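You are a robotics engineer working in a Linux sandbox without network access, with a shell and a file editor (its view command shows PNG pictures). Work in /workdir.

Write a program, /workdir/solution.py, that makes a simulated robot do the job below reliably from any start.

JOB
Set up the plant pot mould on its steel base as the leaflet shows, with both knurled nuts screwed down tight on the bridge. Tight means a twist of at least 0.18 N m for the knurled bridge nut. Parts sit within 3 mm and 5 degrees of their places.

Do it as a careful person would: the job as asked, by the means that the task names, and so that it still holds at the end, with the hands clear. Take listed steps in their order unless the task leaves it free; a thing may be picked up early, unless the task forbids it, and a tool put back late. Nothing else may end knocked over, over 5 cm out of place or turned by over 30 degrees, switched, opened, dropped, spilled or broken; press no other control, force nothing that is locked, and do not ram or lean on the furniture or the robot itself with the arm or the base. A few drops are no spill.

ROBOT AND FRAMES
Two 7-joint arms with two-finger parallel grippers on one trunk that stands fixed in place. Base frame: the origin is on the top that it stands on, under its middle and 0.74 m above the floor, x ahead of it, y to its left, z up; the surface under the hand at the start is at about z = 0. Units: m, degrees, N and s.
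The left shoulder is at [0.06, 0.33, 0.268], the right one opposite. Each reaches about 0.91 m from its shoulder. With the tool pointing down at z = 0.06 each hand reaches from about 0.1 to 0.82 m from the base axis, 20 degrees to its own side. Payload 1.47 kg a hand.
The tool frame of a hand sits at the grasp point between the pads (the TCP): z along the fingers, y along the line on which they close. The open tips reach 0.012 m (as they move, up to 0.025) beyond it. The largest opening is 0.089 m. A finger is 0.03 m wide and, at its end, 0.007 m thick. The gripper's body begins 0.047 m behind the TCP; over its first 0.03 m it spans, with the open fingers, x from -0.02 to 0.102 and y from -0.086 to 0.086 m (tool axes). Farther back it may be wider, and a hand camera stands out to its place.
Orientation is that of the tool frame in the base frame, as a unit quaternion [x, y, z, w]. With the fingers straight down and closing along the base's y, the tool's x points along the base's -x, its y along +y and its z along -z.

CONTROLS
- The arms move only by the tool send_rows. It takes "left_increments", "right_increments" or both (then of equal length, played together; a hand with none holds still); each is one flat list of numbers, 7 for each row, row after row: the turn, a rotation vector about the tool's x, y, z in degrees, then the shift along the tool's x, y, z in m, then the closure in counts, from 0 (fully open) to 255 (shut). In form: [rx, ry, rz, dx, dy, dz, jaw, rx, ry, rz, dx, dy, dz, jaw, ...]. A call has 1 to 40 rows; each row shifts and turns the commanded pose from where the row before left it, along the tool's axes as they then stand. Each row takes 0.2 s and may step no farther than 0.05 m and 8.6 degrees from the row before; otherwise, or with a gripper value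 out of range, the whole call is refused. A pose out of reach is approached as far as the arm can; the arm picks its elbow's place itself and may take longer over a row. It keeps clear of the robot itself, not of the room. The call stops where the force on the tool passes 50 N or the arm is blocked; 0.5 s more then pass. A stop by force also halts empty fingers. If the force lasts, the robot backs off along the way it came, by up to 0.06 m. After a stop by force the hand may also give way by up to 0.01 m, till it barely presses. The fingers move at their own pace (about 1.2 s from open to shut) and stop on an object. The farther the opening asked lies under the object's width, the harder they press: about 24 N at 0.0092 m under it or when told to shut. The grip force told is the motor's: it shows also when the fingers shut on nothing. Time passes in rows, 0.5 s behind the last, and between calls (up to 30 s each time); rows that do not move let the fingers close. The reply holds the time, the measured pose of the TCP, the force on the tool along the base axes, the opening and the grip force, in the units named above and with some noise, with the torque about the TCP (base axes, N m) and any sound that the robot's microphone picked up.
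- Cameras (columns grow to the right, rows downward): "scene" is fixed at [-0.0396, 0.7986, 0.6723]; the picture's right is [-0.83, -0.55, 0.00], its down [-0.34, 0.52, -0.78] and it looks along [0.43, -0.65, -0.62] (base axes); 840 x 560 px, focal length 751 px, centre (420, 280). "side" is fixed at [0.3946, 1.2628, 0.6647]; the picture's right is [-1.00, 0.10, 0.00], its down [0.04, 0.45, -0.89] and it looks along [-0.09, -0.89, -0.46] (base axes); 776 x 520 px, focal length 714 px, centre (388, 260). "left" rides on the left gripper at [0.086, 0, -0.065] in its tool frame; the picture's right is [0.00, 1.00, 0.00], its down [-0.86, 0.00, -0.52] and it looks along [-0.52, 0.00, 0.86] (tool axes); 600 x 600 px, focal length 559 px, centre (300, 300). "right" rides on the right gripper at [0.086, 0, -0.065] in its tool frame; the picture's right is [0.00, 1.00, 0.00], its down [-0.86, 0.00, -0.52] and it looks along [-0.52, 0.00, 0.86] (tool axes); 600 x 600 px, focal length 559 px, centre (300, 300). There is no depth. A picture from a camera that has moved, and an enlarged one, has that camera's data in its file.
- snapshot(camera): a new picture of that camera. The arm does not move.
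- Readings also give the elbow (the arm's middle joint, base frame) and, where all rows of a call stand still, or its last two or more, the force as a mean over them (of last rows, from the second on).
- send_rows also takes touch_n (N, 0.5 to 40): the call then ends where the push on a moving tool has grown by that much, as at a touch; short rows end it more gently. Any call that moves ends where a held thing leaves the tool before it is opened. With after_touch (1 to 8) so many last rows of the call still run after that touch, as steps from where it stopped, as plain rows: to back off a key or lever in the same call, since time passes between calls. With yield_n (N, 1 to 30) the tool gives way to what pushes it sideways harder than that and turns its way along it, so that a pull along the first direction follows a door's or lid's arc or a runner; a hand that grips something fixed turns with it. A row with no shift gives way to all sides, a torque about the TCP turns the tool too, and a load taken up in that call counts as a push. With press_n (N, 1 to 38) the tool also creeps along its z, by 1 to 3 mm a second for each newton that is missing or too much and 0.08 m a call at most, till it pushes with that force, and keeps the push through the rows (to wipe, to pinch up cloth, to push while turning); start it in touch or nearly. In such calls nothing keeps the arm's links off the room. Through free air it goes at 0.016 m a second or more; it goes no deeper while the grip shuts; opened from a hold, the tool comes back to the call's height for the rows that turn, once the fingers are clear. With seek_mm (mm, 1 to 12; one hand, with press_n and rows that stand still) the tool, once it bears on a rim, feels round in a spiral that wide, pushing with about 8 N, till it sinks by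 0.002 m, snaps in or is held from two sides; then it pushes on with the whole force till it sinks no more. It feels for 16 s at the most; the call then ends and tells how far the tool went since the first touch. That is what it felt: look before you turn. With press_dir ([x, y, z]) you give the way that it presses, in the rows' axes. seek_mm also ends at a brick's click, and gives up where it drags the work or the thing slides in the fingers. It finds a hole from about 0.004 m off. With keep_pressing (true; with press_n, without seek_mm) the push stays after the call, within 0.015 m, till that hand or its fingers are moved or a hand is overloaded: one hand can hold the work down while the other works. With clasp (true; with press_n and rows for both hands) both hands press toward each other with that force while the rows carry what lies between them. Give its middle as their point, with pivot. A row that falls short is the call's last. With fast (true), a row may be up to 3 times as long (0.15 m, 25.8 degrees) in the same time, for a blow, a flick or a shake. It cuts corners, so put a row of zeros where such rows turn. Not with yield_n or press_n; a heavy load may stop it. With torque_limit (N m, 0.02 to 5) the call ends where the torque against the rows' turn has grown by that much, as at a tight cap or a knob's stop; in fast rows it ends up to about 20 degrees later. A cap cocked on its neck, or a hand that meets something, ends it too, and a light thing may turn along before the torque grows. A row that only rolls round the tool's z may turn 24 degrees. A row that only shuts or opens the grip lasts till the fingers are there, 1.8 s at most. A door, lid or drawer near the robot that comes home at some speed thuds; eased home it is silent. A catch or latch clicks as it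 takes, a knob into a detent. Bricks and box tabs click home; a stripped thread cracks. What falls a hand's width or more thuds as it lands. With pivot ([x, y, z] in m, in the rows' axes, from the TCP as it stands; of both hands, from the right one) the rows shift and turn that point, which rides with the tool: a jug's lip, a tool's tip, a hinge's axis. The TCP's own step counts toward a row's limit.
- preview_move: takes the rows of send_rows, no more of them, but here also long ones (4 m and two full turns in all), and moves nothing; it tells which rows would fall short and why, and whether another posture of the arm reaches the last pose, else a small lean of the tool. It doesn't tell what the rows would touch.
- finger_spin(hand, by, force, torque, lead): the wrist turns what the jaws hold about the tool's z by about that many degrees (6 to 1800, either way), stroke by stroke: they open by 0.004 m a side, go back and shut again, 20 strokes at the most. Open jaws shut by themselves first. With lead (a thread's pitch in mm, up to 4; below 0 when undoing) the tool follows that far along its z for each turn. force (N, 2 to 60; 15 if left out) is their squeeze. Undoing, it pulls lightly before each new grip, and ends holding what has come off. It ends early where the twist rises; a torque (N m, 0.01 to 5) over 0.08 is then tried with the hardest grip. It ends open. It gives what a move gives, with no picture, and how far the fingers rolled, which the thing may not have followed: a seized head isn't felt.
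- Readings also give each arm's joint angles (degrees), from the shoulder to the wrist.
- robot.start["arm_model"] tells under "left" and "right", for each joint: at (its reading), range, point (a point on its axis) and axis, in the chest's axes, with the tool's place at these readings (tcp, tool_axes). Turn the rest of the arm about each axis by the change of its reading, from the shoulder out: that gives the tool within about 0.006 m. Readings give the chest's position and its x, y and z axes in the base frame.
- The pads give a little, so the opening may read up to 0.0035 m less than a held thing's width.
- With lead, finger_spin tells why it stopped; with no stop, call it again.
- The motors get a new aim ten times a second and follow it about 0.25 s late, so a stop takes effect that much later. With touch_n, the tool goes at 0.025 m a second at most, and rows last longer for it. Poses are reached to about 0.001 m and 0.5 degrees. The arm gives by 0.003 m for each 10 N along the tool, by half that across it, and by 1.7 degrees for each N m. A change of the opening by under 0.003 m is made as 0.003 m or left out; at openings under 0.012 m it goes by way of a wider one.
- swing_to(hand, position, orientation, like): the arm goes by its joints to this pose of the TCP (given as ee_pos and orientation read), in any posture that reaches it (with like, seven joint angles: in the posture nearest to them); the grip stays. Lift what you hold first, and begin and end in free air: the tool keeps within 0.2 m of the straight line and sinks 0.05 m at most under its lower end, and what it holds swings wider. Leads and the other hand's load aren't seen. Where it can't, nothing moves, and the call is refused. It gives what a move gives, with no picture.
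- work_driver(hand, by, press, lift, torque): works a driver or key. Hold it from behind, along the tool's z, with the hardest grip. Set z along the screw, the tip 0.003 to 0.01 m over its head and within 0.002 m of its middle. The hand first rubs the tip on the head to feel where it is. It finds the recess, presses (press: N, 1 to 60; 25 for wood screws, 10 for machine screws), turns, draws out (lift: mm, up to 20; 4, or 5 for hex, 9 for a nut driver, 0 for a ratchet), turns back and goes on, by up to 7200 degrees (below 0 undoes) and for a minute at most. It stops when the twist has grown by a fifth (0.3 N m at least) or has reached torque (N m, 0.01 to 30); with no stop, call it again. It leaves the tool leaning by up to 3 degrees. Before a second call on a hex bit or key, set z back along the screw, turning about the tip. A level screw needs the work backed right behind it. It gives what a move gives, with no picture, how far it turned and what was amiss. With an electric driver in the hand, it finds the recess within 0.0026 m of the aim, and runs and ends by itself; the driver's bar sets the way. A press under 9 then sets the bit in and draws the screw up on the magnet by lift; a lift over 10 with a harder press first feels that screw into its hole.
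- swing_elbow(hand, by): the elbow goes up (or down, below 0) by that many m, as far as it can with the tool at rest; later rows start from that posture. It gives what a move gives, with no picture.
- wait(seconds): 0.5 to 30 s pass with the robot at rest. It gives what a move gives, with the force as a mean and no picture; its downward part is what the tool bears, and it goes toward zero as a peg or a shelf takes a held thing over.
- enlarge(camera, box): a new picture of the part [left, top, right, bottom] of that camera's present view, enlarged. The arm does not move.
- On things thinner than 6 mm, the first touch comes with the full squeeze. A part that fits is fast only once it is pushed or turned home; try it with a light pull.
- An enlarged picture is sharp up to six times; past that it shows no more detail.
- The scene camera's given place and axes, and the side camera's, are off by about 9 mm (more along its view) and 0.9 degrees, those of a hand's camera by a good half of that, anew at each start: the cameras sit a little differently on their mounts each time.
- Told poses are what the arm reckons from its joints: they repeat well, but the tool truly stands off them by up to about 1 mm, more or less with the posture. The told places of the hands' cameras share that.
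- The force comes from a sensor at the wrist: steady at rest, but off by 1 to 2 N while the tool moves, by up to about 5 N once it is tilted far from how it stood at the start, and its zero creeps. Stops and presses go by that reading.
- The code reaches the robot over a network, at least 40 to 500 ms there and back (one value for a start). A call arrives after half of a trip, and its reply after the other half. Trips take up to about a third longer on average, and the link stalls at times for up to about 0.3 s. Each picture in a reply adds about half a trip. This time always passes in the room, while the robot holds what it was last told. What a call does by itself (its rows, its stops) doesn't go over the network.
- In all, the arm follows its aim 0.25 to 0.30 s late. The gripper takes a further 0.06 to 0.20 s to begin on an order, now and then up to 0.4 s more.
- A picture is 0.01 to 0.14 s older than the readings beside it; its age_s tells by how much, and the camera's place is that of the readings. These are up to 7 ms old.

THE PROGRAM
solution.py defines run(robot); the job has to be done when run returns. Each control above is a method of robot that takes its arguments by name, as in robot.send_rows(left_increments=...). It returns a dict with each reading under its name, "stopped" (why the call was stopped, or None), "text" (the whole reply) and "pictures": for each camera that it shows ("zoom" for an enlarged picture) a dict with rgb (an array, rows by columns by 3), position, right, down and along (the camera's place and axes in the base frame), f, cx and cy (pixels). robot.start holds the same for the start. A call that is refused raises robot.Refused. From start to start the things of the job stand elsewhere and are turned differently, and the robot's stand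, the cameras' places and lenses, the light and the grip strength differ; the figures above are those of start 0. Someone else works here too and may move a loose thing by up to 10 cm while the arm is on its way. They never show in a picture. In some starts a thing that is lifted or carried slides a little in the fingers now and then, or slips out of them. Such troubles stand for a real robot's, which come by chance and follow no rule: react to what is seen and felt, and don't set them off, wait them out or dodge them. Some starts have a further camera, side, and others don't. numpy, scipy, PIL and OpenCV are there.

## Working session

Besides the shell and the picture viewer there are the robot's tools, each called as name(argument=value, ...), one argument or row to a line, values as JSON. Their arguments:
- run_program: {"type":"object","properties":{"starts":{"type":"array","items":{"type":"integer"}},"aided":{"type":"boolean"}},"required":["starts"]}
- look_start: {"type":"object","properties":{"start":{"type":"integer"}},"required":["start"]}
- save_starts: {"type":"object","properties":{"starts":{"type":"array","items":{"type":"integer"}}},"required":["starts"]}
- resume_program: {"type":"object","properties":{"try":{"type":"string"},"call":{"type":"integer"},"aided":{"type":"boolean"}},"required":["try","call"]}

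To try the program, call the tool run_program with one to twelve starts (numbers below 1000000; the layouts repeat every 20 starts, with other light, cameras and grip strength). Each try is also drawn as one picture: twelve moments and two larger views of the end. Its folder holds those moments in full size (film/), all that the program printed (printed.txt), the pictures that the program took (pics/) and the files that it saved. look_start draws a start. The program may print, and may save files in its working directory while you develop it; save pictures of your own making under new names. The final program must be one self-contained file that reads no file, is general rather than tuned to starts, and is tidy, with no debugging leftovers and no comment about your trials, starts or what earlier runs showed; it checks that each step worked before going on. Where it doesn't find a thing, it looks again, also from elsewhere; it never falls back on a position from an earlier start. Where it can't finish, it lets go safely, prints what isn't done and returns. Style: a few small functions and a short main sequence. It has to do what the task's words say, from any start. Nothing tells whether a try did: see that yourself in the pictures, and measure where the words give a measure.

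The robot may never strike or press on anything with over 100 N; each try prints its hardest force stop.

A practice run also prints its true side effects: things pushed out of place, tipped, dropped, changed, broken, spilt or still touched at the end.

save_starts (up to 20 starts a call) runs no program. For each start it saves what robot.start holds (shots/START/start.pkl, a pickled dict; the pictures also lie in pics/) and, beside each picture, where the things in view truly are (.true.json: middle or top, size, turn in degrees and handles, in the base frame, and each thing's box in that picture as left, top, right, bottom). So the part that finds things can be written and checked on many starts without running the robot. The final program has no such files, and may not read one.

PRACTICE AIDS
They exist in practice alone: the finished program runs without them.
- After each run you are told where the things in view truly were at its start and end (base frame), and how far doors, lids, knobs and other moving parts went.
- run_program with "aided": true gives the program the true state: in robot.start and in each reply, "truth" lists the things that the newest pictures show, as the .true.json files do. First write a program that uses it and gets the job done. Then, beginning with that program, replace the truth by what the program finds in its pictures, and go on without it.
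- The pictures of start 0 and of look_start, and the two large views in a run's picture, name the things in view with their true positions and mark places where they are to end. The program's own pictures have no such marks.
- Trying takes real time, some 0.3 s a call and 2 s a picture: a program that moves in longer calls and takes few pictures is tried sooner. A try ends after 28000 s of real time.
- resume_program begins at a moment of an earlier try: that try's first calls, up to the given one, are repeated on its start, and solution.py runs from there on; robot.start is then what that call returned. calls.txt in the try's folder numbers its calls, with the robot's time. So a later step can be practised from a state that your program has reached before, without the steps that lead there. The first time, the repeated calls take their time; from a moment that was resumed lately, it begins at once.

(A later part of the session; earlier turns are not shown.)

```bash
cd /workdir; cat src/b_vision.py
```

```text
# ---------------------------------------------------------------- seeing

def axes_of(picture):
    return Rotation.from_matrix(np.c_[picture["right"], picture["down"], picture["along"]]).as_matrix()


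class View:
    """One picture by a hand's camera."""

    def __init__(self, picture, arm):
        self.arm, self.tool, self.fingers = arm, arm.pose, fingers_shape(arm.gap)
        self.frame = pose(arm.pose[:3, 3])      # the camera's told axes, at the TCP
        self.frame[:3, :3] = axes_of(picture)
        self.focus, self.centre = picture["f"], np.array([picture["cx"], picture["cy"]]) - 0.5
        smooth = cv2.GaussianBlur(picture["rgb"].astype(np.float32), (0, 0), 1.0)
        self.colours = smooth / np.median(smooth[:400], axis=(0, 1))
        self.image = self.colours @ np.float32([[0.3, 0.4, 0.3], [1.5, -1.5, 0], [0, -1.5, 1.5]]).T    # shade and hue
        self.maps = {}

    @property
    def camera(self):
        return self.frame @ self.arm.mount

    def pixels(self, points):
        seen = apply(inv(self.camera), points)
        return seen[..., :2] / seen[..., 2:].clip(0.01) * self.focus + self.centre

    def scale(self, T):
        """Pixels to the metre at T."""
        return self.focus / distance(self.camera, T)

    def shows(self, points):
        """Which of the points lie in the picture and not behind the fingers."""
        to_tool = inv(self.tool)
        behind = self.fingers.hides(apply(to_tool, points), apply(to_tool, self.camera[:3, 3]), MM)
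        return (abs(self.pixels(points) - self.centre) < self.centre - 6).all(1) & ~behind

    def outline(self, shape, T, others=None):
        """Edge points of a shape at T and the edges' normals in the picture; given the other things, only those seen."""
        eye = self.camera[:3, 3]
        points, tangents = shape.edges(apply(inv(T), eye))
        points, tangents = apply(T, points), tangents @ T[:3, :3].T
        if others is not None:
            seen = self.shows(points)
            for other in others:
                seen &= ~other.shape.hides(apply(inv(other.pose), points), apply(inv(other.pose), eye), -0.3 * MM)
            points, tangents = points[seen], tangents[seen]
        along = self.pixels(points + tangents * MM) - self.pixels(points)
        return points, along[:, ::-1] * (1, -1) / (norm(along, axis=1, keepdims=True) + 1e-9)

    def ridges(self, spread):
        """For eight directions, how surely an edge across that direction lies within spread pixels."""
        if spread not in self.maps:
            dx, dy = (cv2.Sobel(self.image, -1, *order, scale=1 / 8) for order in ((1, 0), (0, 1)))
            slopes = np.array([norm(dx * np.cos(a) + dy * np.sin(a), axis=2) for a in np.arange(8) * np.pi / 8])
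            soft = np.array([cv2.blur(slope, (9, 9)) for slope in slopes])
            strength = (slopes - np.maximum(2 * np.roll(slopes, 4, 0), soft) - 0.002).clip(0)
            disc = cv2.getStructuringElement(cv2.MORPH_ELLIPSE, (2 * spread + 1,) * 2)
            self.maps[spread] = np.array([cv2.blur(cv2.dilate(s / (s + 0.006), disc), (spread + 1 | 1,) * 2)
                                          for s in strength.astype(np.float32)])
        return self.maps[spread]

    def tint(self, colour):
        """How well each pixel suits a colour."""
        if colour not in self.maps:
            r, g, b = np.moveaxis(np.log((self.colours + 0.2) / 1.2), 2, 0)
            grey = 0.22 - np.maximum(abs(r - g), abs(b - g))
            suits = {"pink": np.minimum(r - g - 0.2, b - g + 0.08), "blue": b - r - 0.25,
                     "brass": np.minimum(r - b - 0.3, g - b - 0.15), "dark": np.minimum(grey, -0.15 - g),
                     "white": np.minimum(grey, g + 0.05), "any": np.ones_like(g)}[colour]
            self.maps[colour] = (0.5 + suits / 0.1).clip(0, 1)
        return self.maps[colour]

    def near(self, colour, points):
        """Which of the points have the colour around them in the picture."""
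        size = round(0.07 * self.scale(pose(points.mean(0))))
        around = cv2.blur(self.tint(colour).astype(np.float32), (size, size))
        return cv2.remap(around, self.pixels(points)[None].astype(np.float32), None, cv2.INTER_NEAREST)[0] > 0.05

    def rate(self, thing, T, shifts, spread, others=None):
        """How well the thing, at T moved by each of the shifts, explains the picture: from 0 to 1."""
        def mean_of(maps, layers, points, unseen):
            u, v = np.moveaxis(self.pixels(points + shifts[:, None]).round().astype(int), 2, 0)
            inside = (np.minimum(u, v) >= 0) & (u < maps.shape[2]) & (v < maps.shape[1])
            return np.where(inside, maps[layers, v * inside, u * inside], unseen).sum(1) / (len(points) + 1)
        points, normals = self.outline(thing.shape, T, others)
        some = slice(None, None, len(points) // 90 + 1)
        layers = np.round(np.arctan2(normals[some, 1], normals[some, 0]) * 8 / np.pi).astype(int) % 8
        rating = mean_of(self.ridges(max(1, round(spread * self.scale(T)))), layers, points[some], 0.2)
        if others is None and thing.colour != "any":
            rating *= mean_of(self.tint(thing.colour)[None], 0, apply(T, thing.body), 0.5)
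        return rating

    def colour_share(self, thing, T, others):
        """How much of what should be seen of a thing at T has its colour."""
        points, eye = apply(T, thing.body), self.camera[:3, 3]
        seen = self.shows(points)
        for other in others:
            seen &= ~other.shape.hides(apply(inv(other.pose), points), apply(inv(other.pose), eye), 0)
        u, v = self.pixels(points[seen]).astype(int).T
        return min(1, (self.tint(thing.colour)[v, u].sum() + 1) / (0.6 * len(u) + 1))

    def offsets(self, points, normals, reach):
        """How many pixels along its normal the likeliest edge lies from each point, and how strong it is."""
        steps = np.arange(-reach - 4.5, reach + 4.6, 0.5)
        across = self.pixels(points)[:, None] + steps[:, None] * normals[:, None]
        along = normals[:, None, ::-1] * (1, -1)
        profile = np.mean([cv2.remap(self.image, (across + k * along).astype(np.float32), None, cv2.INTER_CUBIC,
                                     borderMode=cv2.BORDER_REPLICATE) for k in (-3, -1.5, 0, 1.5, 3)], axis=0)
        slope = norm(profile[:, 2:] - profile[:, :-2], axis=2)
        a, b, c, steps = slope[:, 6:-8], slope[:, 7:-7], slope[:, 8:-6], steps[8:-8]
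        sharp = ((b > a) & (b >= c)) * (b - np.minimum(slope[:, :-14], slope[:, 14:])).clip(0)
        best = np.arange(len(points)), (sharp / (sharp + 0.05) * np.exp(-(steps / reach) ** 2)).argmax(1)
        a, b, c, sharp = a[best], b[best], c[best], sharp[best]
        return steps[best[1]] + 0.25 * (a - c) / np.minimum(a - 2 * b + c, -1e-9) * (sharp > 0), sharp

    def matches(self, shape, T, reach, others):
        """Seen edge points of a shape at T, each with its offset in pixels, its weight and d offset / d point."""
        points, normals = self.outline(shape, T, others)
        if not len(points):
            return points, np.zeros(0), np.zeros(0), points
        reach = max(2.0, reach * self.scale(T))
        offsets, strength = self.offsets(points, normals, reach)
        weights = strength ** 2 / (strength ** 2 + 0.02 ** 2) / (1 + (3 * offsets / reach) ** 2) ** 2
        rates = np.transpose([((self.pixels(points + 1e-5 * e) - self.pixels(points)) * normals).sum(1) / 1e-5
                              for e in np.eye(3)])
        return points, offsets, weights, rates


def twist_rates(frame, points, rates):
    """How the points' offsets change as they shift (m) and turn (degrees) with a frame, in its own axes."""
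    return np.c_[rates @ frame[:3, :3], np.radians(np.cross(points - frame[:3, 3], rates)) @ frame[:3, :3]]


def twist_of(T):
    return np.r_[T[:3, 3], turn_of(T)]


def fit(views, shape, expected, leeway, others=(), reach=2 * MM, pivot=np.eye(4)):
    """Refine a pose till the shape's edges lie on those of the views.

    leeway is how far it may well lie from the expected pose: three shifts (mm) and three turns of the pivot.
    Also gives the share of the edges that agree, in the direction in which the fewest do.
    """
    frame, stiffness = expected @ pivot, 1 / np.square(np.multiply(leeway, (MM, MM, MM, 1, 1, 1)))
    for reach in np.geomspace(reach, MM, 10):
        H, g = np.diag(stiffness), -stiffness * twist_of(inv(expected @ pivot) @ frame)
        agreeing, seen = np.eye(2), 2 * np.eye(2)
        for view in views:
            points, offsets, weights, rates = view.matches(shape, frame @ inv(pivot), reach, others)
            across = rates[:, :2] / norm(rates[:, :2], axis=1, keepdims=True).clip(1e-9)
            agreeing, seen = agreeing + across.T * (weights > 0.2) @ across, seen + across.T @ across
            J = twist_rates(frame, points, rates)
            weights = weights / (2 + 0.3 * norm(rates * MM, axis=1) ** 2)      # neighbours share their errors
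            H, g = H + J.T * weights @ J, g + J.T * weights @ offsets
        step = np.linalg.solve(H, g)
        frame = frame @ pose(step[:3], step[3:])
    return frame @ inv(pivot), eigh(agreeing, seen)[0][0]


def grid(reach, step, axes=np.eye(3)[:2]):
    """Shifts along two axes, up to reach either way."""
    ticks = [np.arange(-r, r + step / 2, step) for r in np.broadcast_to(reach, 2)]
    return np.array(list(itertools.product(*ticks))) @ axes


def best_of(views, thing, poses, shifts, step, others=None, favour=1):
    """The best rating of these poses under these shifts, and its pose."""
    ratings = np.array([sum(view.rate(thing, T, shifts, step / 2, others) for view in views) for T in poses]) * favour
    turn, shift = np.unravel_index(ratings.argmax(), ratings.shape)
    return ratings.max(), pose(shifts[shift]) @ poses[turn]


def scan(view, thing, stances, middle, reach, step=5 * MM):
    """Where a thing may rest in one of these stances within reach of a point, as (rating, pose)."""
    patches = np.ceil(np.broadcast_to(reach, 2) / 0.05).astype(int)
    shifts, found = grid(reach / patches, step), []
    for patch in np.ndindex(*patches):
        T = pose((*middle + reach * ((2 * np.array(patch) + 1) / patches - 1), thing.levels[0]))
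        places = apply(T, shifts + (0, 0, thing.middle[2]))
        likely = shifts[view.shows(places) & view.near(thing.colour, places)]
        if len(likely):
            found += [best_of([view], thing, [T @ stance], likely, step) for stance in stances]
    return found


def leading(found, count):
    """The best few of (rating, pose, ...), no two of them much the same."""
    kept = []
    for option in sorted(found, key=lambda option: -option[0]):
        if len(kept) < count and all(distance(option[1], k[1]) > 0.01 or norm(option[1] - k[1]) > 0.6
                                     or option[2:] != k[2:] for k in kept):
            kept.append(option)
    return kept


def sharpen(view, thing, T, others):
    """The best pose close to T, in steps of a millimetre, at one of the heights and leans at which the thing may rest."""
    turns = np.linspace(-0.75, 0.75, 7) * thing.yaws.step if len(thing.yaws) > 1 else [0]
    ray = apply(T, thing.middle) - view.camera[:3, 3]
    options = []
    for level, lean in itertools.product(thing.levels, thing.leans):
        if abs(level - T[2, 3]) < 0.022:
            resting = pose(T[:3, 3] + ray / ray[2] * (level - T[2, 3]), (0, lean, 0))
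            rating, best = best_of([view], thing, [resting @ spin(yaw_of(T) + a) for a in turns], grid(6 * MM, MM), MM, others)
            options.append((rating * (1 if level == thing.levels[0] and not lean else 0.93), best))
    return max(options, key=lambda option: option[0], default=(0, T))[1]


def settle(view, thing, T, others):
    """How well the thing suits the view near T, and its pose there."""
    resting = at_height(T, min(thing.levels, key=lambda level: abs(level - T[2, 3])))
    still = fit([view], thing.shape, resting, [0.5, 0.5, 0.5, 0.3, 0.3, 0.3], others)
    moved = fit([view], thing.shape, sharpen(view, thing, T, others), [3, 3, 0.7, 0.7, 0.7, 3], others)
    T, share = still if still[1] > moved[1] - 0.05 else moved
    return share * view.colour_share(thing, T, others), T


def climb(views, thing, T):
    """Turn and shift a rough pose, in ever smaller steps, toward a better rating."""
    cube = np.array(list(itertools.product((-1, 0, 1), repeat=3)))
    levers = norm(np.cross(thing.shape.corners[:, None] - thing.middle, np.eye(3)), axis=2).max(0)
    ways = cube if len(thing.yaws) > 1 else cube[cube[:, 2] == 0]
    for step in np.array((6, 6, 6, 4, 4, 2)) * MM:
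        turns = [T @ pose(thing.middle, turn) @ pose(-thing.middle) for turn in ways * np.degrees(step / levers)]
        T = best_of(views, thing, turns, cube * step / 2, step)[1]
    return T


def lie_of(views, thing, place, others):
    """How well a thing suits views from several sides, whichever way up it lies near a place, and its pose."""
    shifts = np.vstack([grid(0.024, 0.006) + (0, 0, z) for z in (0, BOARD, 2 * BOARD)])
    options = []
    for stances in thing.falls:
        for _, T in leading([best_of(views, thing, [pose((*place, 0)) @ S], shifts, 0.006) for S in stances], 3):
            T, share = fit(views, thing.shape, climb(views, thing, T), [5, 5, 5, 10, 10, 10], others, 3 * MM)
            quality = share * np.mean([view.colour_share(thing, T, others) for view in views])
            afloat = min(abs(thing.shape.lowest(T) - level) for level in thing.levels)
            options.append((quality * (1 + np.exp(-(afloat / 0.0015) ** 2)), quality, T))
    return max(options, key=lambda option: option[0])[1:]


def in_hand(view, part, grasp, others):
    """How a held part lies in the fingers, in which it may have slid or swung: the tool's pose in its frame."""
    swings = [view.tool @ pose((0, 0, 0.015), (0, a, 0)) @ rise(-0.015) @ inv(grasp) for a in range(-24, 25, 3)]
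    slides = grid(0.012, MM, view.tool[:3, [0, 2]].T)
    favour = 1 - 0.004 * abs(np.arange(-24, 25, 3))[:, None] - 5 * norm(slides, axis=1)
    slid = best_of([view], part, swings, slides, MM, others, favour)[1]
    still = fit([view], part.shape, view.tool @ inv(grasp), [0.7, 0.5, 0.4, 0.3, 0.5, 0.3], others, pivot=grasp)
    moved = fit([view], part.shape, slid, [2, 0.5, 2, 0.3, 3, 0.3], others, pivot=grasp)
    T, share = still if still[1] > moved[1] - 0.05 else moved
    if share < 0.3:
        raise Trouble(f"the {part.name} can't be made out in the fingers")
    return inv(T) @ view.tool
```

```bash
cd /workdir; cat src/c_arm.py
```

```text
# ---------------------------------------------------------------- arms

ELBOW_ROOM = 0.135      # how far the right elbow may stand out beside its shoulder, toward the wall
TRAVEL = 0.27           # height of an empty hand between places
CARRY = 0.145           # height of a carried part's underside: just over the base's studs


class Arm:
    def __init__(self, robot, side):
        self.robot, self.side, self.model = robot, side, robot.start["arm_model"][side]
        self.chest = np.array(robot.start["chest position"])
        self.shoulder = self.chest + self.model["point"][0]
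        self.load = self.grasp = self.width = None      # the part held, the tool's pose in it, and the grip's width
        self.closure, self.calibrated = 0, False
        self.read(robot.start)
        self.aim = self.pose
        picture = robot.start["pictures"][side]
        self.mount = pose((picture["position"] - self.pose[:3, 3]) @ axes_of(picture))      # the camera's, in a view's frame

    def read(self, reply):
        self.pose = pose(reply[self.side + "_ee_pos"])
        self.pose[:3, :3] = Rotation.from_quat(reply[self.side + "_orientation"]).as_matrix()
        self.gap = reply[self.side + "_finger_gap"]
        self.joints = np.array(reply[self.side + "_joint angles"])
        if self.load and self.gap < self.width - 4 * MM:
            lost, self.load, self.aim = self.load, None, self.pose
            self.release()
            raise Trouble(f"the {lost.name} isn't in the fingers")
        return reply

    def forward(self, joints):
        """The tool's pose, and a point and the axis of each joint, at these joint angles."""
        T, points, axes = pose(self.chest), [], []
        for point, axis, angle in zip(self.model["point"], np.array(self.model["axis"]), joints - self.model["at"]):
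            points.append(apply(T, point))
            axes.append(T[:3, :3] @ axis)
            T = T @ pose(point, axis * angle) @ pose(np.negative(point))
        tool = pose(self.model["tcp"])
        tool[:3, :3] = np.transpose(self.model["tool_axes"])
        return T @ tool, np.array(points), np.array(axes)

    def radius(self, T):
        return norm(T[:2, 3] - self.shoulder[:2])

    def posture(self, T):
        """Joint angles for the tool pose T with the elbow up and tucked in; None where there are none."""
        x, y = T[:2, 3] - self.shoulder[:2]
        bearing = np.degrees(np.arctan2(y, x)) * np.sign(self.model["axis"][0][2])
        for swivel in (0, 15, 30, 45, 60):
            joints = np.array([bearing - swivel, 0, swivel, 110, 0, 70, 0.0])
            now, _, axes = self.forward(joints)
            joints[6] = turn_of(T @ inv(now)) @ axes[6]
            for _ in range(25):
                now, points, axes = self.forward(joints)
                miss = np.r_[T[:3, 3] - now[:3, 3], 0.3 * np.radians(turn_of(T @ inv(now)))]
                if norm(miss) < 0.3 * MM:
                    break
                J = np.c_[np.cross(axes, now[:3, 3] - points), 0.3 * axes].T * (1, 1, 0, 1, 1, 1, 1)
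                step = np.linalg.solve(J.T @ J + 1e-4 * np.eye(7), J.T @ miss)
                joints += np.degrees(step * min(1, 0.4 / abs(step).max()))
            joints[6] = (joints[6] + 180) % 360 - 180
            if norm(miss) >= 0.3 * MM or not 28 < joints[3] < 179.5 or joints[5] < 15 or abs(joints[6]) > 172:
                return None
            housing = points[3][1] - 0.113 * abs(axes[3][1]) - 0.045 * norm(axes[3][[0, 2]])
            if self.side == "left" or self.shoulder[1] - housing < ELBOW_ROOM:
                return joints
        return None

    def joints_for(self, T):
        joints = self.posture(T)
        if joints is None:
            raise Trouble(f"the {self.side} arm can't reach {T[:3, 3].round(3)}")
        return joints

    def swing(self, T):
        joints = self.joints_for(T)
        try:
            reply = self.read(self.robot.swing_to(hand=self.side, position=T[:3, 3].tolist(), like=joints.tolist(),
                                                  orientation=Rotation.from_matrix(T[:3, :3]).as_quat().tolist()))
        except self.robot.Refused as why:
            raise Trouble(f"the {self.side} arm can't swing to {T[:3, 3].round(3)}: {why}") from None
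        self.aim = self.pose if reply["stopped"] else T
        if reply["stopped"]:
            raise Trouble(reply["stopped"])

    def send(self, rows, **options):
        return self.read(self.robot.send_rows(**{self.side + "_increments": [float(v) for v in rows]}, **options))

    def move(self, T, step=0.03, **options):
        """Go straight to T; returns why the move was stopped, or None."""
        change = inv(self.aim) @ T
        shift, turn = change[:3, 3], turn_of(change)
        n = int(np.clip(np.ceil(max(norm(shift) / step, norm(turn) / 8)), 1, 40))
        rows = [v for i in range(n) for v in (*turn / n, *apply(pose(turn=-turn * i / n), shift / n), self.closure)]
        stopped = self.send(rows, **options)["stopped"]
        if stopped and "row's line" in stopped:
            part = (inv(self.aim) @ self.pose)[:3, 3] @ shift / max(shift @ shift, 1e-12)
            self.aim = blend(self.aim, T, part)
        else:
            self.aim = self.pose if stopped or "press_n" in options or distance(self.pose, T) > 4 * MM else T
        return stopped

    def set_gap(self, gap):
        self.closure = round(255 * np.clip(1 - gap / WIDEST, 0, 1))
        self.send([0] * 6 + [self.closure])

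    def take(self, part, grasp, width):
        self.load, self.grasp, self.width, part.taken_at = part, grasp, width, part.pose
        self.set_gap(0)
        if self.gap > width + 4 * MM:
            self.release()
            raise Trouble(f"the fingers sit askew on the {part.name}")

    def release(self):
        """Let go and draw back from what was held."""
        if self.load:
            self.load.pose, self.load = self.pose @ inv(self.grasp), None
        if self.closure == 255:
            self.set_gap(opening_for(self.gap))
        self.move(self.aim @ rise(-0.04), step=0.008)

    def look(self):
        self.read(self.robot.wait(seconds=0.5))
        self.aim = self.pose
        return View(self.robot.snapshot(camera=self.side)["pictures"][self.side], self)

    def over(self, radius, bearing, height):
        """The tool's pose at a radius and bearing from the shoulder, with the camera on the far side."""
        return pose((*self.shoulder[:2], 0)) @ spin(bearing) @ pose((radius, 0, height)) @ spin(180) @ DOWN

    def facing(self, T, nearest=0.0):
        """The same for the place of T, or as near to it as that radius allows."""
        x, y = T[:2, 3] - self.shoulder[:2]
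        return self.over(max(np.hypot(x, y), nearest), np.degrees(np.arctan2(y, x)), T[2, 3])

    def clear(self, T):
        """The tool's pose above T at which nothing is in the way."""
        if self.load:
            return rise(CARRY - self.load.shape.lowest(T @ inv(self.grasp))) @ T
        return at_height(T, TRAVEL)

    def lift(self):
        if self.aim[2, 3] < self.clear(self.aim)[2, 3] - 0.005:
            self.move(self.clear(self.aim), step=0.02)

    def carry(self, T):
        """Take the load to T at an even height and pace, turning the way that the joints can."""
        start, change = self.joints, self.joints_for(T) - self.joints
        stages = int(abs(change).max() // 60) + 1 + (norm(self.aim - T) > 0.1)
        for goal in [self.clear(self.forward(start + change * n / stages)[0]) for n in range(1, stages)] + [T]:
            if self.move(goal, step=0.02):
                raise Trouble(f"the {self.side} arm was stopped on its way")

    def lower(self, T, step=0.02, touch=8):
        """Go to T by feel; returns by how much a touch kept the tool short of it."""
        return distance(self.pose, T) if self.move(T, step, touch_n=touch) else 0
```

```bash
cd /workdir; cat src/d_task.py
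```

```text
# ---------------------------------------------------------------- the parts

THREAD = 0.007          # how far a nut goes down its stud
ROUND = range(0, 360, 30)


def seat(x, z, yaws):
    """A place on the base, as all the poses that are the same to its part."""
    return [pose((x * MM, 0, z * MM)) @ spin(yaw) for yaw in yaws]


SEATS = {"half": [seat(0, 10, [0]), seat(0, 10, [180])], "collar": [seat(0, 44, (0, 180))],
         "core": [seat(0, 22, ROUND)], "bridge": [seat(0, 88, (0, 180))],
         "nut": [seat(75, 100, ROUND), seat(-75, 100, ROUND)]}

# The offsets from its seat (mm) at which a part's aim is checked on its way in.
WAY_IN = {"half": [(0, 4, 126), (0, 4, 64), (0, 3, 8)], "collar": [(0, 0, 92), (0, 0, 30)],
          "core": [(0, 0, 114), (0, 0, 50), (0, 0, 14)], "bridge": [(0, 35, 48), (0, 0, 27)],
          "nut": [(0, 0, 36), (0, 0, 14)]}


# How a part may come to rest when it is dropped, as turns about its x and y.
FALLS = {"half": [(90, 0), (-90, 0), (0, 90), (0, -90), (180, 0)], "collar": [(20, 0), (0, 20)], "core": [(90, 0)],
         "bridge": [(45, 0), (90, 0)], "nut": [(45, 0), (90, 0), (135, 0), (180, 0)]}

# Where else it can be gripped then: a point between the pads, the turns that bring y onto the closing line, the width.
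ALONG_X, ALONG_Y, ALONG_Z = [(0, 0, 90), (0, 0, -90)], [(0, 0, 0), (0, 0, 180)], [(90, 0, 0), (-90, 0, 0)]
ACROSS = [(0, 0, yaw) for yaw in ROUND]
GRIPS = {"half": [((0, 18, 26), ALONG_X, 64), ((26, 18, 26), ALONG_Y, 36), ((-26, 18, 26), ALONG_Y, 36)],
         "collar": [((0, 0, 8), ALONG_Y, 82), ((46, 0, 8), ALONG_Y, 20), ((-46, 0, 8), ALONG_Y, 20)],
         "core": [((0, 0, 42), ACROSS, 36)], "nut": [((0, 0, 7), ACROSS, 28)],
         "bridge": [((0, 0, 7), ALONG_Y, 24), ((20, 6, 6), ALONG_Z, 12), ((20, -6, 6), ALONG_Z, 12)]}


class Thing:
    """What a thing looks like and how it is held: the fingertips' place and gap (mm), and the hand's yaws."""

    def __init__(self, name, shape, colour, yaws, spot=(0, 0, 0), width=30, holds=(), levels=(BOARD, 0)):
        self.name, self.shape, self.colour, self.yaws = name, shape, colour, yaws
        self.width, self.leans, self.pose, self.taken_at = width * MM, [0], None, None
        self.levels = list(levels) + [BOARD + seats[0][2, 3] for seats in SEATS.get(name, ())[:1]]
        self.grasps = [pose(np.array(spot) * MM) @ rise(tip_reach(self.width)) @ spin(yaw) @ DOWN for yaw in holds]
        inside = shape.cloud[shape.gaps(shape.cloud) < -0.9 * MM]
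        self.middle, self.body = inside.mean(0), np.random.default_rng(0).permutation(inside)[:30]
        self.falls = [[self.resting(spin(yaw) @ pose(turn=(*fall, 0))) for yaw in range(0, 360, yaws.step)]
                      for fall in [(0, 0)] + FALLS.get(name, [])]

    def resting(self, T):
        """The thing turned like T, at rest on the plane z = 0 with its middle over the origin."""
        return pose((*-apply(T, self.middle)[:2], -self.shape.lowest(T))) @ T

    def stands(self):
        return tilt_of(self.pose) < 5 and min(abs(self.pose[2, 3] - level) for level in self.levels) < 4 * MM

    def keep_way_round(self):
        """From now on, don't look for it with its two ends swapped."""
        yaw = round(yaw_of(self.pose))
        self.yaws = range(yaw - 40, yaw + 41, self.yaws.step)


def the_parts():
    """The loose parts in the leaflet's order."""
    def half():
        return Thing("half", half_shape(), "pink", range(0, 360, 10), (0, 20, 36), 58, (90, 270))

    def nut():
        return Thing("nut", nut_shape(), "brass", range(0, 1, 30), (0, 0, 2.5), 28, ROUND, (BOARD, 0, BOARD + 0.1 + THREAD))
    return [half(), half(),
            Thing("collar", collar_shape(), "blue", range(0, 180, 6), (0, 0, 3), 82, (0, 180)),
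            Thing("core", core_shape(), "white", range(0, 1, 10), (0, 0, 48), 16, ROUND),
            Thing("bridge", bridge_shape(), "dark", range(0, 180, 4), (0, 0, 2), 24, (0, 180), (BOARD + 0.01, BOARD, 0)),
            nut(), nut()]


# ---------------------------------------------------------------- the work place

class Bench:
    """The two arms and where everything stands."""

    def __init__(self, robot):
        self.arms = [Arm(robot, "left"), Arm(robot, "right")]
        self.board = Thing("board", board_shape(), "any", range(0, 1, 360))
        self.base = Thing("base", base_shape(), "any", range(0, 180, 4), (0, 0, 11.5), 10, range(45, 360, 90), [BOARD])
        self.base.leans = (0, -1.5, -3, -4.5)      # it may hang over the board's near edge
        self.loose, self.seats = the_parts(), {name: list(seats) for name, seats in SEATS.items()}
        columns = [((0, 0), 45, 0)] + [(arm.shoulder[:2], 65, 0) for arm in self.arms]
        columns += [(arm.shoulder[:2] - (0, 0.07 * np.sign(arm.shoulder[1])), 50, 210) for arm in self.arms]
        self.robot_body = np.vstack([circle(0, z, r, 32) * MM + (*foot, 0)
                                     for foot, r, low in columns for z in range(low, 350, 20)])

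    def others(self, thing):
        return [t for t in [self.base] + self.loose if t is not thing and t.pose is not None]

    def obstacles(self, thing):
        return np.vstack([apply(t.pose, t.shape.cloud) for t in self.others(thing) + [self.board]] + [self.robot_body])

    def handy(self, T, spare=0.0):
        """Whether T lies well on the board and within the reach of both hands."""
        return T[0, 3] > self.board.pose[0, 3] - 0.125 + spare and all(
            0.255 + spare < arm.radius(T) < 0.61 - spare for arm in self.arms)

    def over_floor(self, points):
        """How high the lowest of the points is over the board, or over the table beside it."""
        x, y, z = apply(inv(self.board.pose), points).T
        return (z + BOARD * ((abs(x) > 0.173) | (abs(y) > 0.403))).min()

    def free_spot(self, thing, stances, near, room, suits):
        """The spot on the board nearest to a pose that suits and leaves the thing room; a handy one if there is any."""
        obstacles = self.obstacles(thing)
        spots = [pose(apply(self.board.pose, shift)) for shift in grid((0.12, 0.3), 0.01)]
        for spot in sorted(spots, key=lambda spot: distance(spot, near) + (not self.handy(spot, 0.01))):
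            around = obstacles[norm(obstacles - spot[:3, 3], axis=1) < 0.2]
            for T in (spot @ stance for stance in stances):
                if thing.shape.gaps(apply(inv(T), around)).min(initial=1) > room and suits(T):
                    return T
        raise Trouble(f"there is no room for the {thing.name}")

    def park(self, arm, room_for=None):
        """Stand an arm aside: the left one turns outward unless the other is or has to come close to its foot."""
        right = [T for T in (self.arms[1].aim, room_for) if T is not None]
        outward = arm.side == "left" and min(map(arm.radius, right)) > 0.29
        T = arm.over(0.37, 35, 0.33) if outward else arm.over(0.45 if arm.side == "left" else 0.37, 0, 0.33)
        if distance(arm.aim, T) > 0.01:
            arm.lift()
            arm.swing(T)

    def go_to(self, arm, T):
        """Bring a hand to a pose that is clear of everything, with the other arm out of its way."""
        self.park(self.arms[arm is self.arms[0]], T)
        arm.lift()
        (arm.carry if arm.load else arm.swing)(T)

    def burden(self, arm, T, thing, rolls=(0,), width=None):
        """How awkward it is to hold a thing at the tool pose T and roll it; infinite where it can't be done."""
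        hand = hand_shape(opening_for(width or thing.width))
        if not 0.21 < arm.radius(T) < 0.675 or self.over_floor(apply(T, hand.cloud)) < 1.5 * MM:
            return np.inf
        joints = arm.posture(T)
        if joints is None or joints[6] + max(rolls) > 172 or arm.posture(at_height(T, TRAVEL)) is None:
            return np.inf
        obstacles, wrist = self.obstacles(thing), arm.forward(joints)[1][5]
        around = apply(inv(T), obstacles)
        around = around[norm(around[:, :2], axis=1) < 0.13]
        room = min(wrist[2] - 0.09, norm(obstacles[obstacles[:, 2] < 0.13] - wrist, axis=1).min() - 0.07,
                   *(hand.gaps(apply(spin(-roll), around)).min(initial=1) for roll in rolls))
        squeeze = np.inf if room < MM else 4 * max(0, 1 - room / 0.012)
        return ((arm.radius(T @ rise(-0.2)) - 0.42) / 0.2) ** 2 + (joints[6] / 140) ** 4 + squeeze

    def best_seat(self, arm, part, grasp):
        """The least awkward free seat for a part held like this: (burden, pose on the base)."""
        rolls = (0, 45, 90) if part.name == "nut" else (0,)
        return min(((self.burden(arm, self.base.pose @ T @ grasp, part, rolls), T)
                    for seats in self.seats[part.name] for T in seats), key=lambda option: option[0])

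    def nearest_seat(self, part):
        """The number of the free seat that a part lies nearest to, that seat, and the part's pose in it."""
        return min(((n, T, inv(self.base.pose @ T) @ part.pose) for n, seats in enumerate(self.seats[part.name])
                    for T in seats), key=lambda option: norm(option[2] - np.eye(4)))

    def seated(self, part):
        """Whether a part is in a seat, or a nut on its way there."""
        error = self.nearest_seat(part)[2]
        return norm(error[:2, 3]) < 4 * MM and abs(error[2, 3]) < THREAD + 4 * MM and tilt_of(error) < 5


# ---------------------------------------------------------------- finding things

CLEAR, PLAUSIBLE = 0.33, 0.27      # how well a thing has to suit a view: anywhere, and where it is expected
WORK_PLACE = np.array([(0.34, 0.1), (0.2, 0.5)])      # its middle, and how far it extends either way
GLANCES = (0, 40, -40)  # turns of the hand for one look at the work place after another


def overview(bench, arm, turn):
    """Pictures of this arm's side of the work place."""
    for y in (0.42, 0.18) if arm.side == "left" else (-0.15, 0.06):
        bench.go_to(arm, pose((0.47, y, 0.33)) @ spin(180 + turn) @ DOWN)
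        if arm.closure and not arm.load:
            arm.set_gap(WIDEST)
        yield arm.look()


def look_round(bench, arm, part, T):
    """Pictures from three sides, as the hand rolls about the tool pose T."""
    bench.go_to(arm, at_height(T @ spin(-120), max(T[2, 3], TRAVEL)))
    arm.set_gap(opening_for(part.width))
    for roll in (-120, 0, 120):
        if arm.move(T @ spin(roll)):
            raise Trouble(f"the hand was stopped over the {part.name}")
        yield arm.look()


def candidates(bench, thing, views, stances, middle, reach):
    """Likely places for a thing that nothing else has taken, as (rating, pose, view)."""
    taken = [apply(other.pose, other.middle) for other in bench.others(thing)]
    return [(rating, T, view) for view in views for rating, T in scan(view, thing, stances, middle, reach)
            if rating > 0.3 and all(norm(apply(T, thing.middle) - place) > 0.025 for place in taken)]


def find(bench, thing, views, middle, reach, guesses=()):
    """Search the views for an upright thing within reach of a point and at the guessed poses; tells whether it is there."""
    found = leading(candidates(bench, thing, views, [spin(yaw) for yaw in thing.yaws], middle, reach), 6)
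    found += [(0.8, T, view) for T in guesses for view in views if view.shows(apply(T, thing.body)).mean() > 0.7]
    tried = [(*settle(view, thing, T, bench.others(thing)), rating) for rating, T, view in found]
    quality, T, _ = max(tried, key=lambda t: t[0] * t[2], default=(0, None, 0))
    if quality > CLEAR:
        thing.pose = T
    return quality > CLEAR


def examine(bench, part, T):
    """See from close by whether a part is near T, and how it lies."""
    place = pose(apply(T, part.middle))
    arm = min(bench.arms, key=lambda arm: abs(arm.radius(place) - 0.42) + bool(arm.load))
    over = at_height(arm.facing(place, 0.25), 0.075)
    if part.name != "nut" or place[2, 3] > 0.035 or bench.burden(arm, over, part, range(-120, 121, 30)) == np.inf:
        over = at_height(over, 0.16)
    quality, T = lie_of(list(look_round(bench, arm, part, over)), part, place[:2, 3], bench.others(part))
    part.pose = T if quality > PLAUSIBLE else None
    return quality > PLAUSIBLE


def search(bench, part, views):
    """Find a loose part. One that isn't seen standing, or of a kind that has been handled, may have fallen over."""
    seats = [bench.base.pose @ seats[0] for seats in bench.seats[part.name]] if part is bench.loose[0] else []
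    if find(bench, part, views, *WORK_PLACE, seats):
        handled = any(other.name == part.name and other.taken_at is not None for other in bench.loose)
        if not handled or bench.seated(part) or examine(bench, part, part.pose):
            return True
    found, places = candidates(bench, part, views, sum(part.falls, []), *WORK_PLACE), []
    for _, T, _ in sorted(found, key=lambda option: -option[0]):
        if all(distance(T, place) > 0.07 for place in places):
            places.append(T)
    return any(examine(bench, part, T) for T in places[:3])


def locate(bench, view, thing):
    """Bring a thing's pose up to date."""
    quality, T = settle(view, thing, thing.pose, bench.others(thing))
    if quality < PLAUSIBLE:
        raise Trouble(f"the {thing.name} isn't where it was")
    thing.pose = T


def calibrate(bench, arm):
    """Learn how a camera truly sits: seen from three sides, a part's mean place lies on the tool's axis."""
    part = the_parts()[0]
    part.levels = [BOARD + z * MM for z in (0, -5, 5, -10, 10, -15, 15)]      # its distance is not known yet
    if not any(find(bench, part, [view], np.array((0.33, view.tool[1, 3])), 0.24)
               for turn in GLANCES for view in overview(bench, arm, turn)):
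        raise Trouble(f"the {arm.side} camera sees no mould half")
    middle = arm.facing(part.pose, 0.25)
    seen, true, views = [], [], []
    for height in (0.3, 0.15):
        for view in look_round(bench, arm, part, at_height(middle, height)):
            if not find(bench, part, [view], middle[:2, 3], 0.05):
                raise Trouble("the half isn't where it was")
            for _ in range(2):
                part.pose = fit([view], part.shape, part.pose, [20, 20, 20, 1, 1, 5])[0]
            part.keep_way_round()
            views.append(view)
            seen.append((inv(view.camera) @ part.pose)[:3, 3])
        centre = (*np.mean([view.tool[:2, 3] for view in views[-3:]], axis=0), BOARD)
        true += [apply(inv(view.frame), centre) for view in views[-3:]]
    seen_means, true_means = (np.reshape(points, (2, 3, 3)).mean(1) for points in (seen, true))
    axis = np.cross(*((far - near) / norm(far - near) for far, near in (seen_means, true_means)))
    mount = pose(true_means[1], np.degrees(axis)) @ pose(-seen_means[1])
    places = np.array([apply(view.frame @ mount, point) for view, point in zip(views, seen)])
    if np.ptp(places[:, :2], axis=0).max() > 2.5 * MM:
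        raise Trouble(f"the {arm.side} camera's pictures disagree")
    arm.mount, arm.calibrated = mount, True


def survey(bench):
    """Find the board, the base and all loose parts but a held one; looks again from elsewhere where need be."""
    rounds = ([view for arm in bench.arms for view in overview(bench, arm, turn)] for turn in GLANCES)
    views, board, base = next(rounds), bench.board, bench.base
    poses = [pose((*WORK_PLACE[0], BOARD)) @ spin(a) for a in range(-6, 7, 2)]
    T = best_of(views, board, poses, grid((0.08, 0.2), 0.008), 0.008)[1]
    board.pose = fit(views, board.shape, T, [10, 10, 1, 0.1, 0.1, 2], reach=8 * MM)[0]
    for part in bench.loose:
        part.pose = None

    def found(thing):
        if thing is base:
            return find(bench, base, views, *WORK_PLACE, [] if base.pose is None else [base.pose])
        return any(thing is arm.load for arm in bench.arms) or search(bench, thing, views)
    for thing in [base] + bench.loose:
        while not found(thing):
            more = next(rounds, None)
            if not more:
                raise Trouble(f"the {thing.name} can't be seen")
            views += more
    base.keep_way_round()


# ---------------------------------------------------------------- handling the parts

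TILTS = np.array([pose(turn=(x, y, 0)) @ DOWN for x in range(-45, 46, 3) for y in range(-60, 61, 3)
                  if np.hypot(x, y) < 61])      # of the hand


def choose_grasp(bench, part):
    """The arm and grasp that suit both picking a part up and, if there is one such, seating it."""
    options = []
    for arm in bench.arms:
        seating = None
        for grasp in part.grasps:
            picking = bench.burden(arm, part.pose @ grasp, part)
            if picking < np.inf and part is not bench.base and (seating is None or len(part.yaws) > 1):
                seating = min(bench.best_seat(arm, part, grasp)[0], 100)
            options.append((picking + (seating or 0), arm, grasp))
    burden, arm, grasp = min(options, key=lambda option: option[0])
    if burden == np.inf:
        raise Trouble(f"no hand can get at the {part.name}")
    return arm, grasp


def reach_for(bench, part, arm, grasp):
    """Bring the open fingers round a part, looking at it on the way."""
    bench.go_to(arm, arm.clear(part.pose @ grasp))
    arm.set_gap(opening_for(part.width))
    for height in (apply(part.pose, part.shape.cloud)[:, 2].max() + 0.035, None):
        locate(bench, arm.look(), part)
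        T = upright(part.pose) @ grasp
        if arm.lower(at_height(T, height) if height else T) > 2 * MM:
            raise Trouble(f"the hand met something on its way to the {part.name}")


def best_stance(part, grasp, width):
    """The most upright way in which a part held like this can be set down without the hand touching the board."""
    hand = hand_shape(opening_for(width))
    ups = TILTS[:, 2, :3]
    room = (hand.corners @ ups.T).min(0) - (apply(inv(grasp), part.shape.corners) @ ups.T).min(0)
    return part.resting(TILTS[np.argmax(ups @ grasp[2, :3] + 200 * np.minimum(room, 1.5 * MM))] @ inv(grasp))


def put_down(bench, arm):
    """Set the held part on the board, as upright as the grip allows."""
    part, grasp = arm.load, arm.grasp
    stance = best_stance(part, grasp, arm.width)
    stances = sorted((spin(yaw) @ stance for yaw in ROUND), key=lambda T: norm(turn_of(inv(T) @ part.taken_at)))
    spot = bench.free_spot(part, stances, part.taken_at, 0.012 if tilt_of(stance) < 5 else 0.03,
                           lambda T: bench.burden(arm, T @ grasp, part, width=arm.width) < 3)
    bench.go_to(arm, arm.clear(spot @ grasp))
    if arm.lower(rise(-6 * MM) @ spot @ grasp, touch=5) > 12 * MM:
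        survey(bench)
        raise Trouble(f"something is in the way of putting the {part.name} down")
    arm.release()


def turning_grasps(part):
    """All ways to grip a part from above as it lies, as (cost, grasp, width); those that right it best cost least."""
    for point, closings, width in GRIPS[part.name]:
        hand = hand_shape(opening_for(width * MM))
        for closing, roll, aside, depth in itertools.product(closings, range(0, 360, 5), (0, 6, -6, 11, -11), (4, 7, 10)):
            tips = pose(np.array(point) * MM, closing) @ pose(turn=(0, roll, 0)) @ pose((aside * MM, 0, depth * MM))
            grasp = tips @ rise(-tip_reach(width * MM))
            slant = tilt_of(part.pose @ grasp @ DOWN)
            if slant < 68 and hand.gaps(apply(inv(grasp), part.shape.cloud)).min() > 2 * MM:
                lean = np.radians(tilt_of(best_stance(part, grasp, width * MM))) * part.middle[2]
                yield (lean / 0.003) ** 2 + (slant / 45) ** 2 + (aside / 8) ** 2 + 8 / depth, grasp, width * MM


def turn_over(bench, part):
    """Take a part as it lies, turn it as far toward upright as one grip allows, and set it on a free spot."""
    options = []
    for cost, grasp, width in sorted(turning_grasps(part), key=lambda option: option[0]):
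        if options and cost > min(option[0] for option in options):
            break
        burdens = [(bench.burden(arm, part.pose @ grasp, part, width=width), arm) for arm in bench.arms]
        options += [(cost + burden, arm, grasp, width) for burden, arm in burdens if burden < np.inf]
    if not options:
        raise Trouble(f"no hand can get at the {part.name}")
    _, arm, grasp, width = min(options, key=lambda option: option[0])
    T = part.pose @ grasp
    bench.go_to(arm, arm.clear(T @ rise(-0.04)))
    arm.set_gap(opening_for(width))
    if arm.lower(T @ rise(-0.04)) or arm.lower(T) > 2 * MM:
        raise Trouble(f"the hand met something on its way to the {part.name}")
    arm.take(part, grasp, width)
    put_down(bench, arm)
    if not examine(bench, part, part.pose):
        raise Trouble(f"the {part.name} isn't where it was put")


def stand_up(bench, part):
    """See to it that a part stands upright where a hand can take it."""
    for _ in range(5):
        if part.stands() and any(bench.burden(arm, part.pose @ grasp, part) < np.inf
                                 for arm in bench.arms for grasp in part.grasps):
            return
        turn_over(bench, part)
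    raise Trouble(f"the {part.name} won't stand")


def draw_base_near(bench):
    """Slide the empty base by its pin toward where it stands firmly on the board and both hands reach it.

    It goes along the board's edge first, then across it, and stays where it catches on that edge.
    """
    base, obstacles = bench.base, bench.obstacles(bench.base)

    def legs(T):
        return np.diag((T - base.pose)[:3, 3])[1::-1]

    def open_way(T):
        shifts = np.cumsum([(0, 0, 0), *np.repeat(legs(T) / 5, 5, axis=0)], axis=0)
        gaps = [base.shape.gaps(apply(inv(pose(shift) @ base.pose), obstacles)).min() for shift in shifts]
        return min(gaps) > min(0.005, gaps[0] - MM)
    goal = bench.free_spot(base, [spin(yaw_of(base.pose))], base.pose, 0.012, open_way)
    arm, grasp = choose_grasp(bench, base)
    reach_for(bench, base, arm, grasp)
    arm.set_gap(0)
    for leg in legs(goal):
        arm.lower(pose(leg) @ arm.aim, step=0.005, touch=20)
    arm.release()


def take_aim(bench, arm):
    """See how the held part lies in the fingers and where the base is."""
    view = arm.look()
    arm.grasp = in_hand(view, arm.load, arm.grasp, [bench.base])
    arm.load.pose = view.tool @ inv(arm.grasp)
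    locate(bench, view, bench.base)


def thread_catches(arm):
    """Give the held nut a first turn under a light push; tells whether it then holds against a pull."""
    arm.move(arm.aim @ inv(arm.grasp) @ spin(-90) @ arm.grasp, press_n=4)
    start = arm.pose
    arm.move(rise(5 * MM) @ arm.aim, step=MM, touch_n=5)
    return distance(start, arm.pose) < 2 * MM


def insert(bench, arm, nudge):
    """One try at bringing the held part into a seat, aiming off by the nudge (mm); tells whether it went in."""
    part = arm.load
    burden, seat = bench.best_seat(arm, part, arm.grasp)
    if burden == np.inf:
        raise Trouble(f"the {part.name} has to be taken another way")

    def tool_at(offset):
        return bench.base.pose @ seat @ pose(np.array(offset) * MM) @ arm.grasp
    bench.go_to(arm, tool_at(WAY_IN[part.name][0]))
    for offset in WAY_IN[part.name][1:]:
        take_aim(bench, arm)
        if arm.lower(tool_at(offset)):
            return False
    take_aim(bench, arm)
    arm.lower(tool_at((*nudge, offset[2] - 2)))
    arm.lower(tool_at((*nudge, -5)), step=0.002, touch=6)
    if part.name == "nut":
        return thread_catches(arm)
    home = tool_at((0, 0, 2.5))[2, 3]
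    if arm.pose[2, 3] > home:
        arm.move(arm.aim, press_n=10, seek_mm=3)
    return arm.pose[2, 3] < home


def carry_over(bench, part):
    """Pick a part up and leave it in a seat; returns the arm."""
    stand_up(bench, part)
    arm, grasp = choose_grasp(bench, part)
    reach_for(bench, part, arm, grasp)
    arm.take(part, grasp, part.width)
    if not any(insert(bench, arm, nudge) for nudge in ((0, 0), (0, 0), (1.5, 0), (-1.5, 0), (0, 1.5), (0, -1.5))):
        raise Trouble(f"the {part.name} doesn't go in")
    arm.release()
    return arm


def screw_down(bench, nut):
    """Spin a started nut down till it is tight; returns the arm."""
    holds = [(arm, arm.facing(nut.pose @ nut.grasps[0])) for arm in bench.arms]
    arm, T = min(holds, key=lambda hold: bench.burden(*hold, nut, (0, 45, 90, 135)))
    reach_for(bench, nut, arm, inv(upright(nut.pose)) @ T)
    for _ in range(3):
        reply = arm.read(arm.robot.finger_spin(hand=arm.side, by=1200, force=15, torque=0.3, lead=1.25))
        arm.aim = arm.pose
        if "rose to the torque" in reply["text"]:
            arm.release()
            nut.pose = at_height(nut.pose, nut.levels[-1])
            return arm
        if reply["stopped"]:
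            break
    raise Trouble("the nut doesn't come tight")


def mount(bench, part):
    """Put a part in its place on the base, and see that it sits there."""
    if part.name != "nut" or not bench.seated(part):
        arm = carry_over(bench, part)
    if part.name == "nut":
        arm = screw_down(bench, part)
    view = arm.look()
    locate(bench, view, bench.base)
    locate(bench, view, part)
    number, seat, error = bench.nearest_seat(part)
    if distance(error, np.eye(4)) > 2.5 * MM or tilt_of(error) > 4:
        raise Trouble(f"the {part.name} doesn't sit right")
    bench.base.shape.join(part.shape, seat)
    bench.loose.remove(part)
    del bench.seats[part.name][number]


def empty_hands(bench):
    for arm in bench.arms:
        if arm.load:
            put_down(bench, arm)


def get_ready(bench):
    """From any state: the cameras known, the hands empty, everything found and the base at a good place."""
    for arm in bench.arms:
        if not arm.calibrated:
            calibrate(bench, arm)
    empty_hands(bench)
    survey(bench)
    if len(bench.seats["half"]) == 2 and not bench.handy(bench.base.pose):
        draw_base_near(bench)
        survey(bench)


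def run(robot):
    bench = Bench(robot)
    for _ in range(20):
        try:
            get_ready(bench)
            while bench.loose:
                mount(bench, bench.loose[0])
            break
        except Trouble as why:
            print(f"Looking again: {why}.")
    try:
        empty_hands(bench)
        for arm in bench.arms:
            bench.park(arm)
    except Trouble as why:
        print(f"The hands aren't clear: {why}.")
    print("Not done: " + ", ".join(part.name for part in bench.loose) if bench.loose else "The mould is set up.")
```

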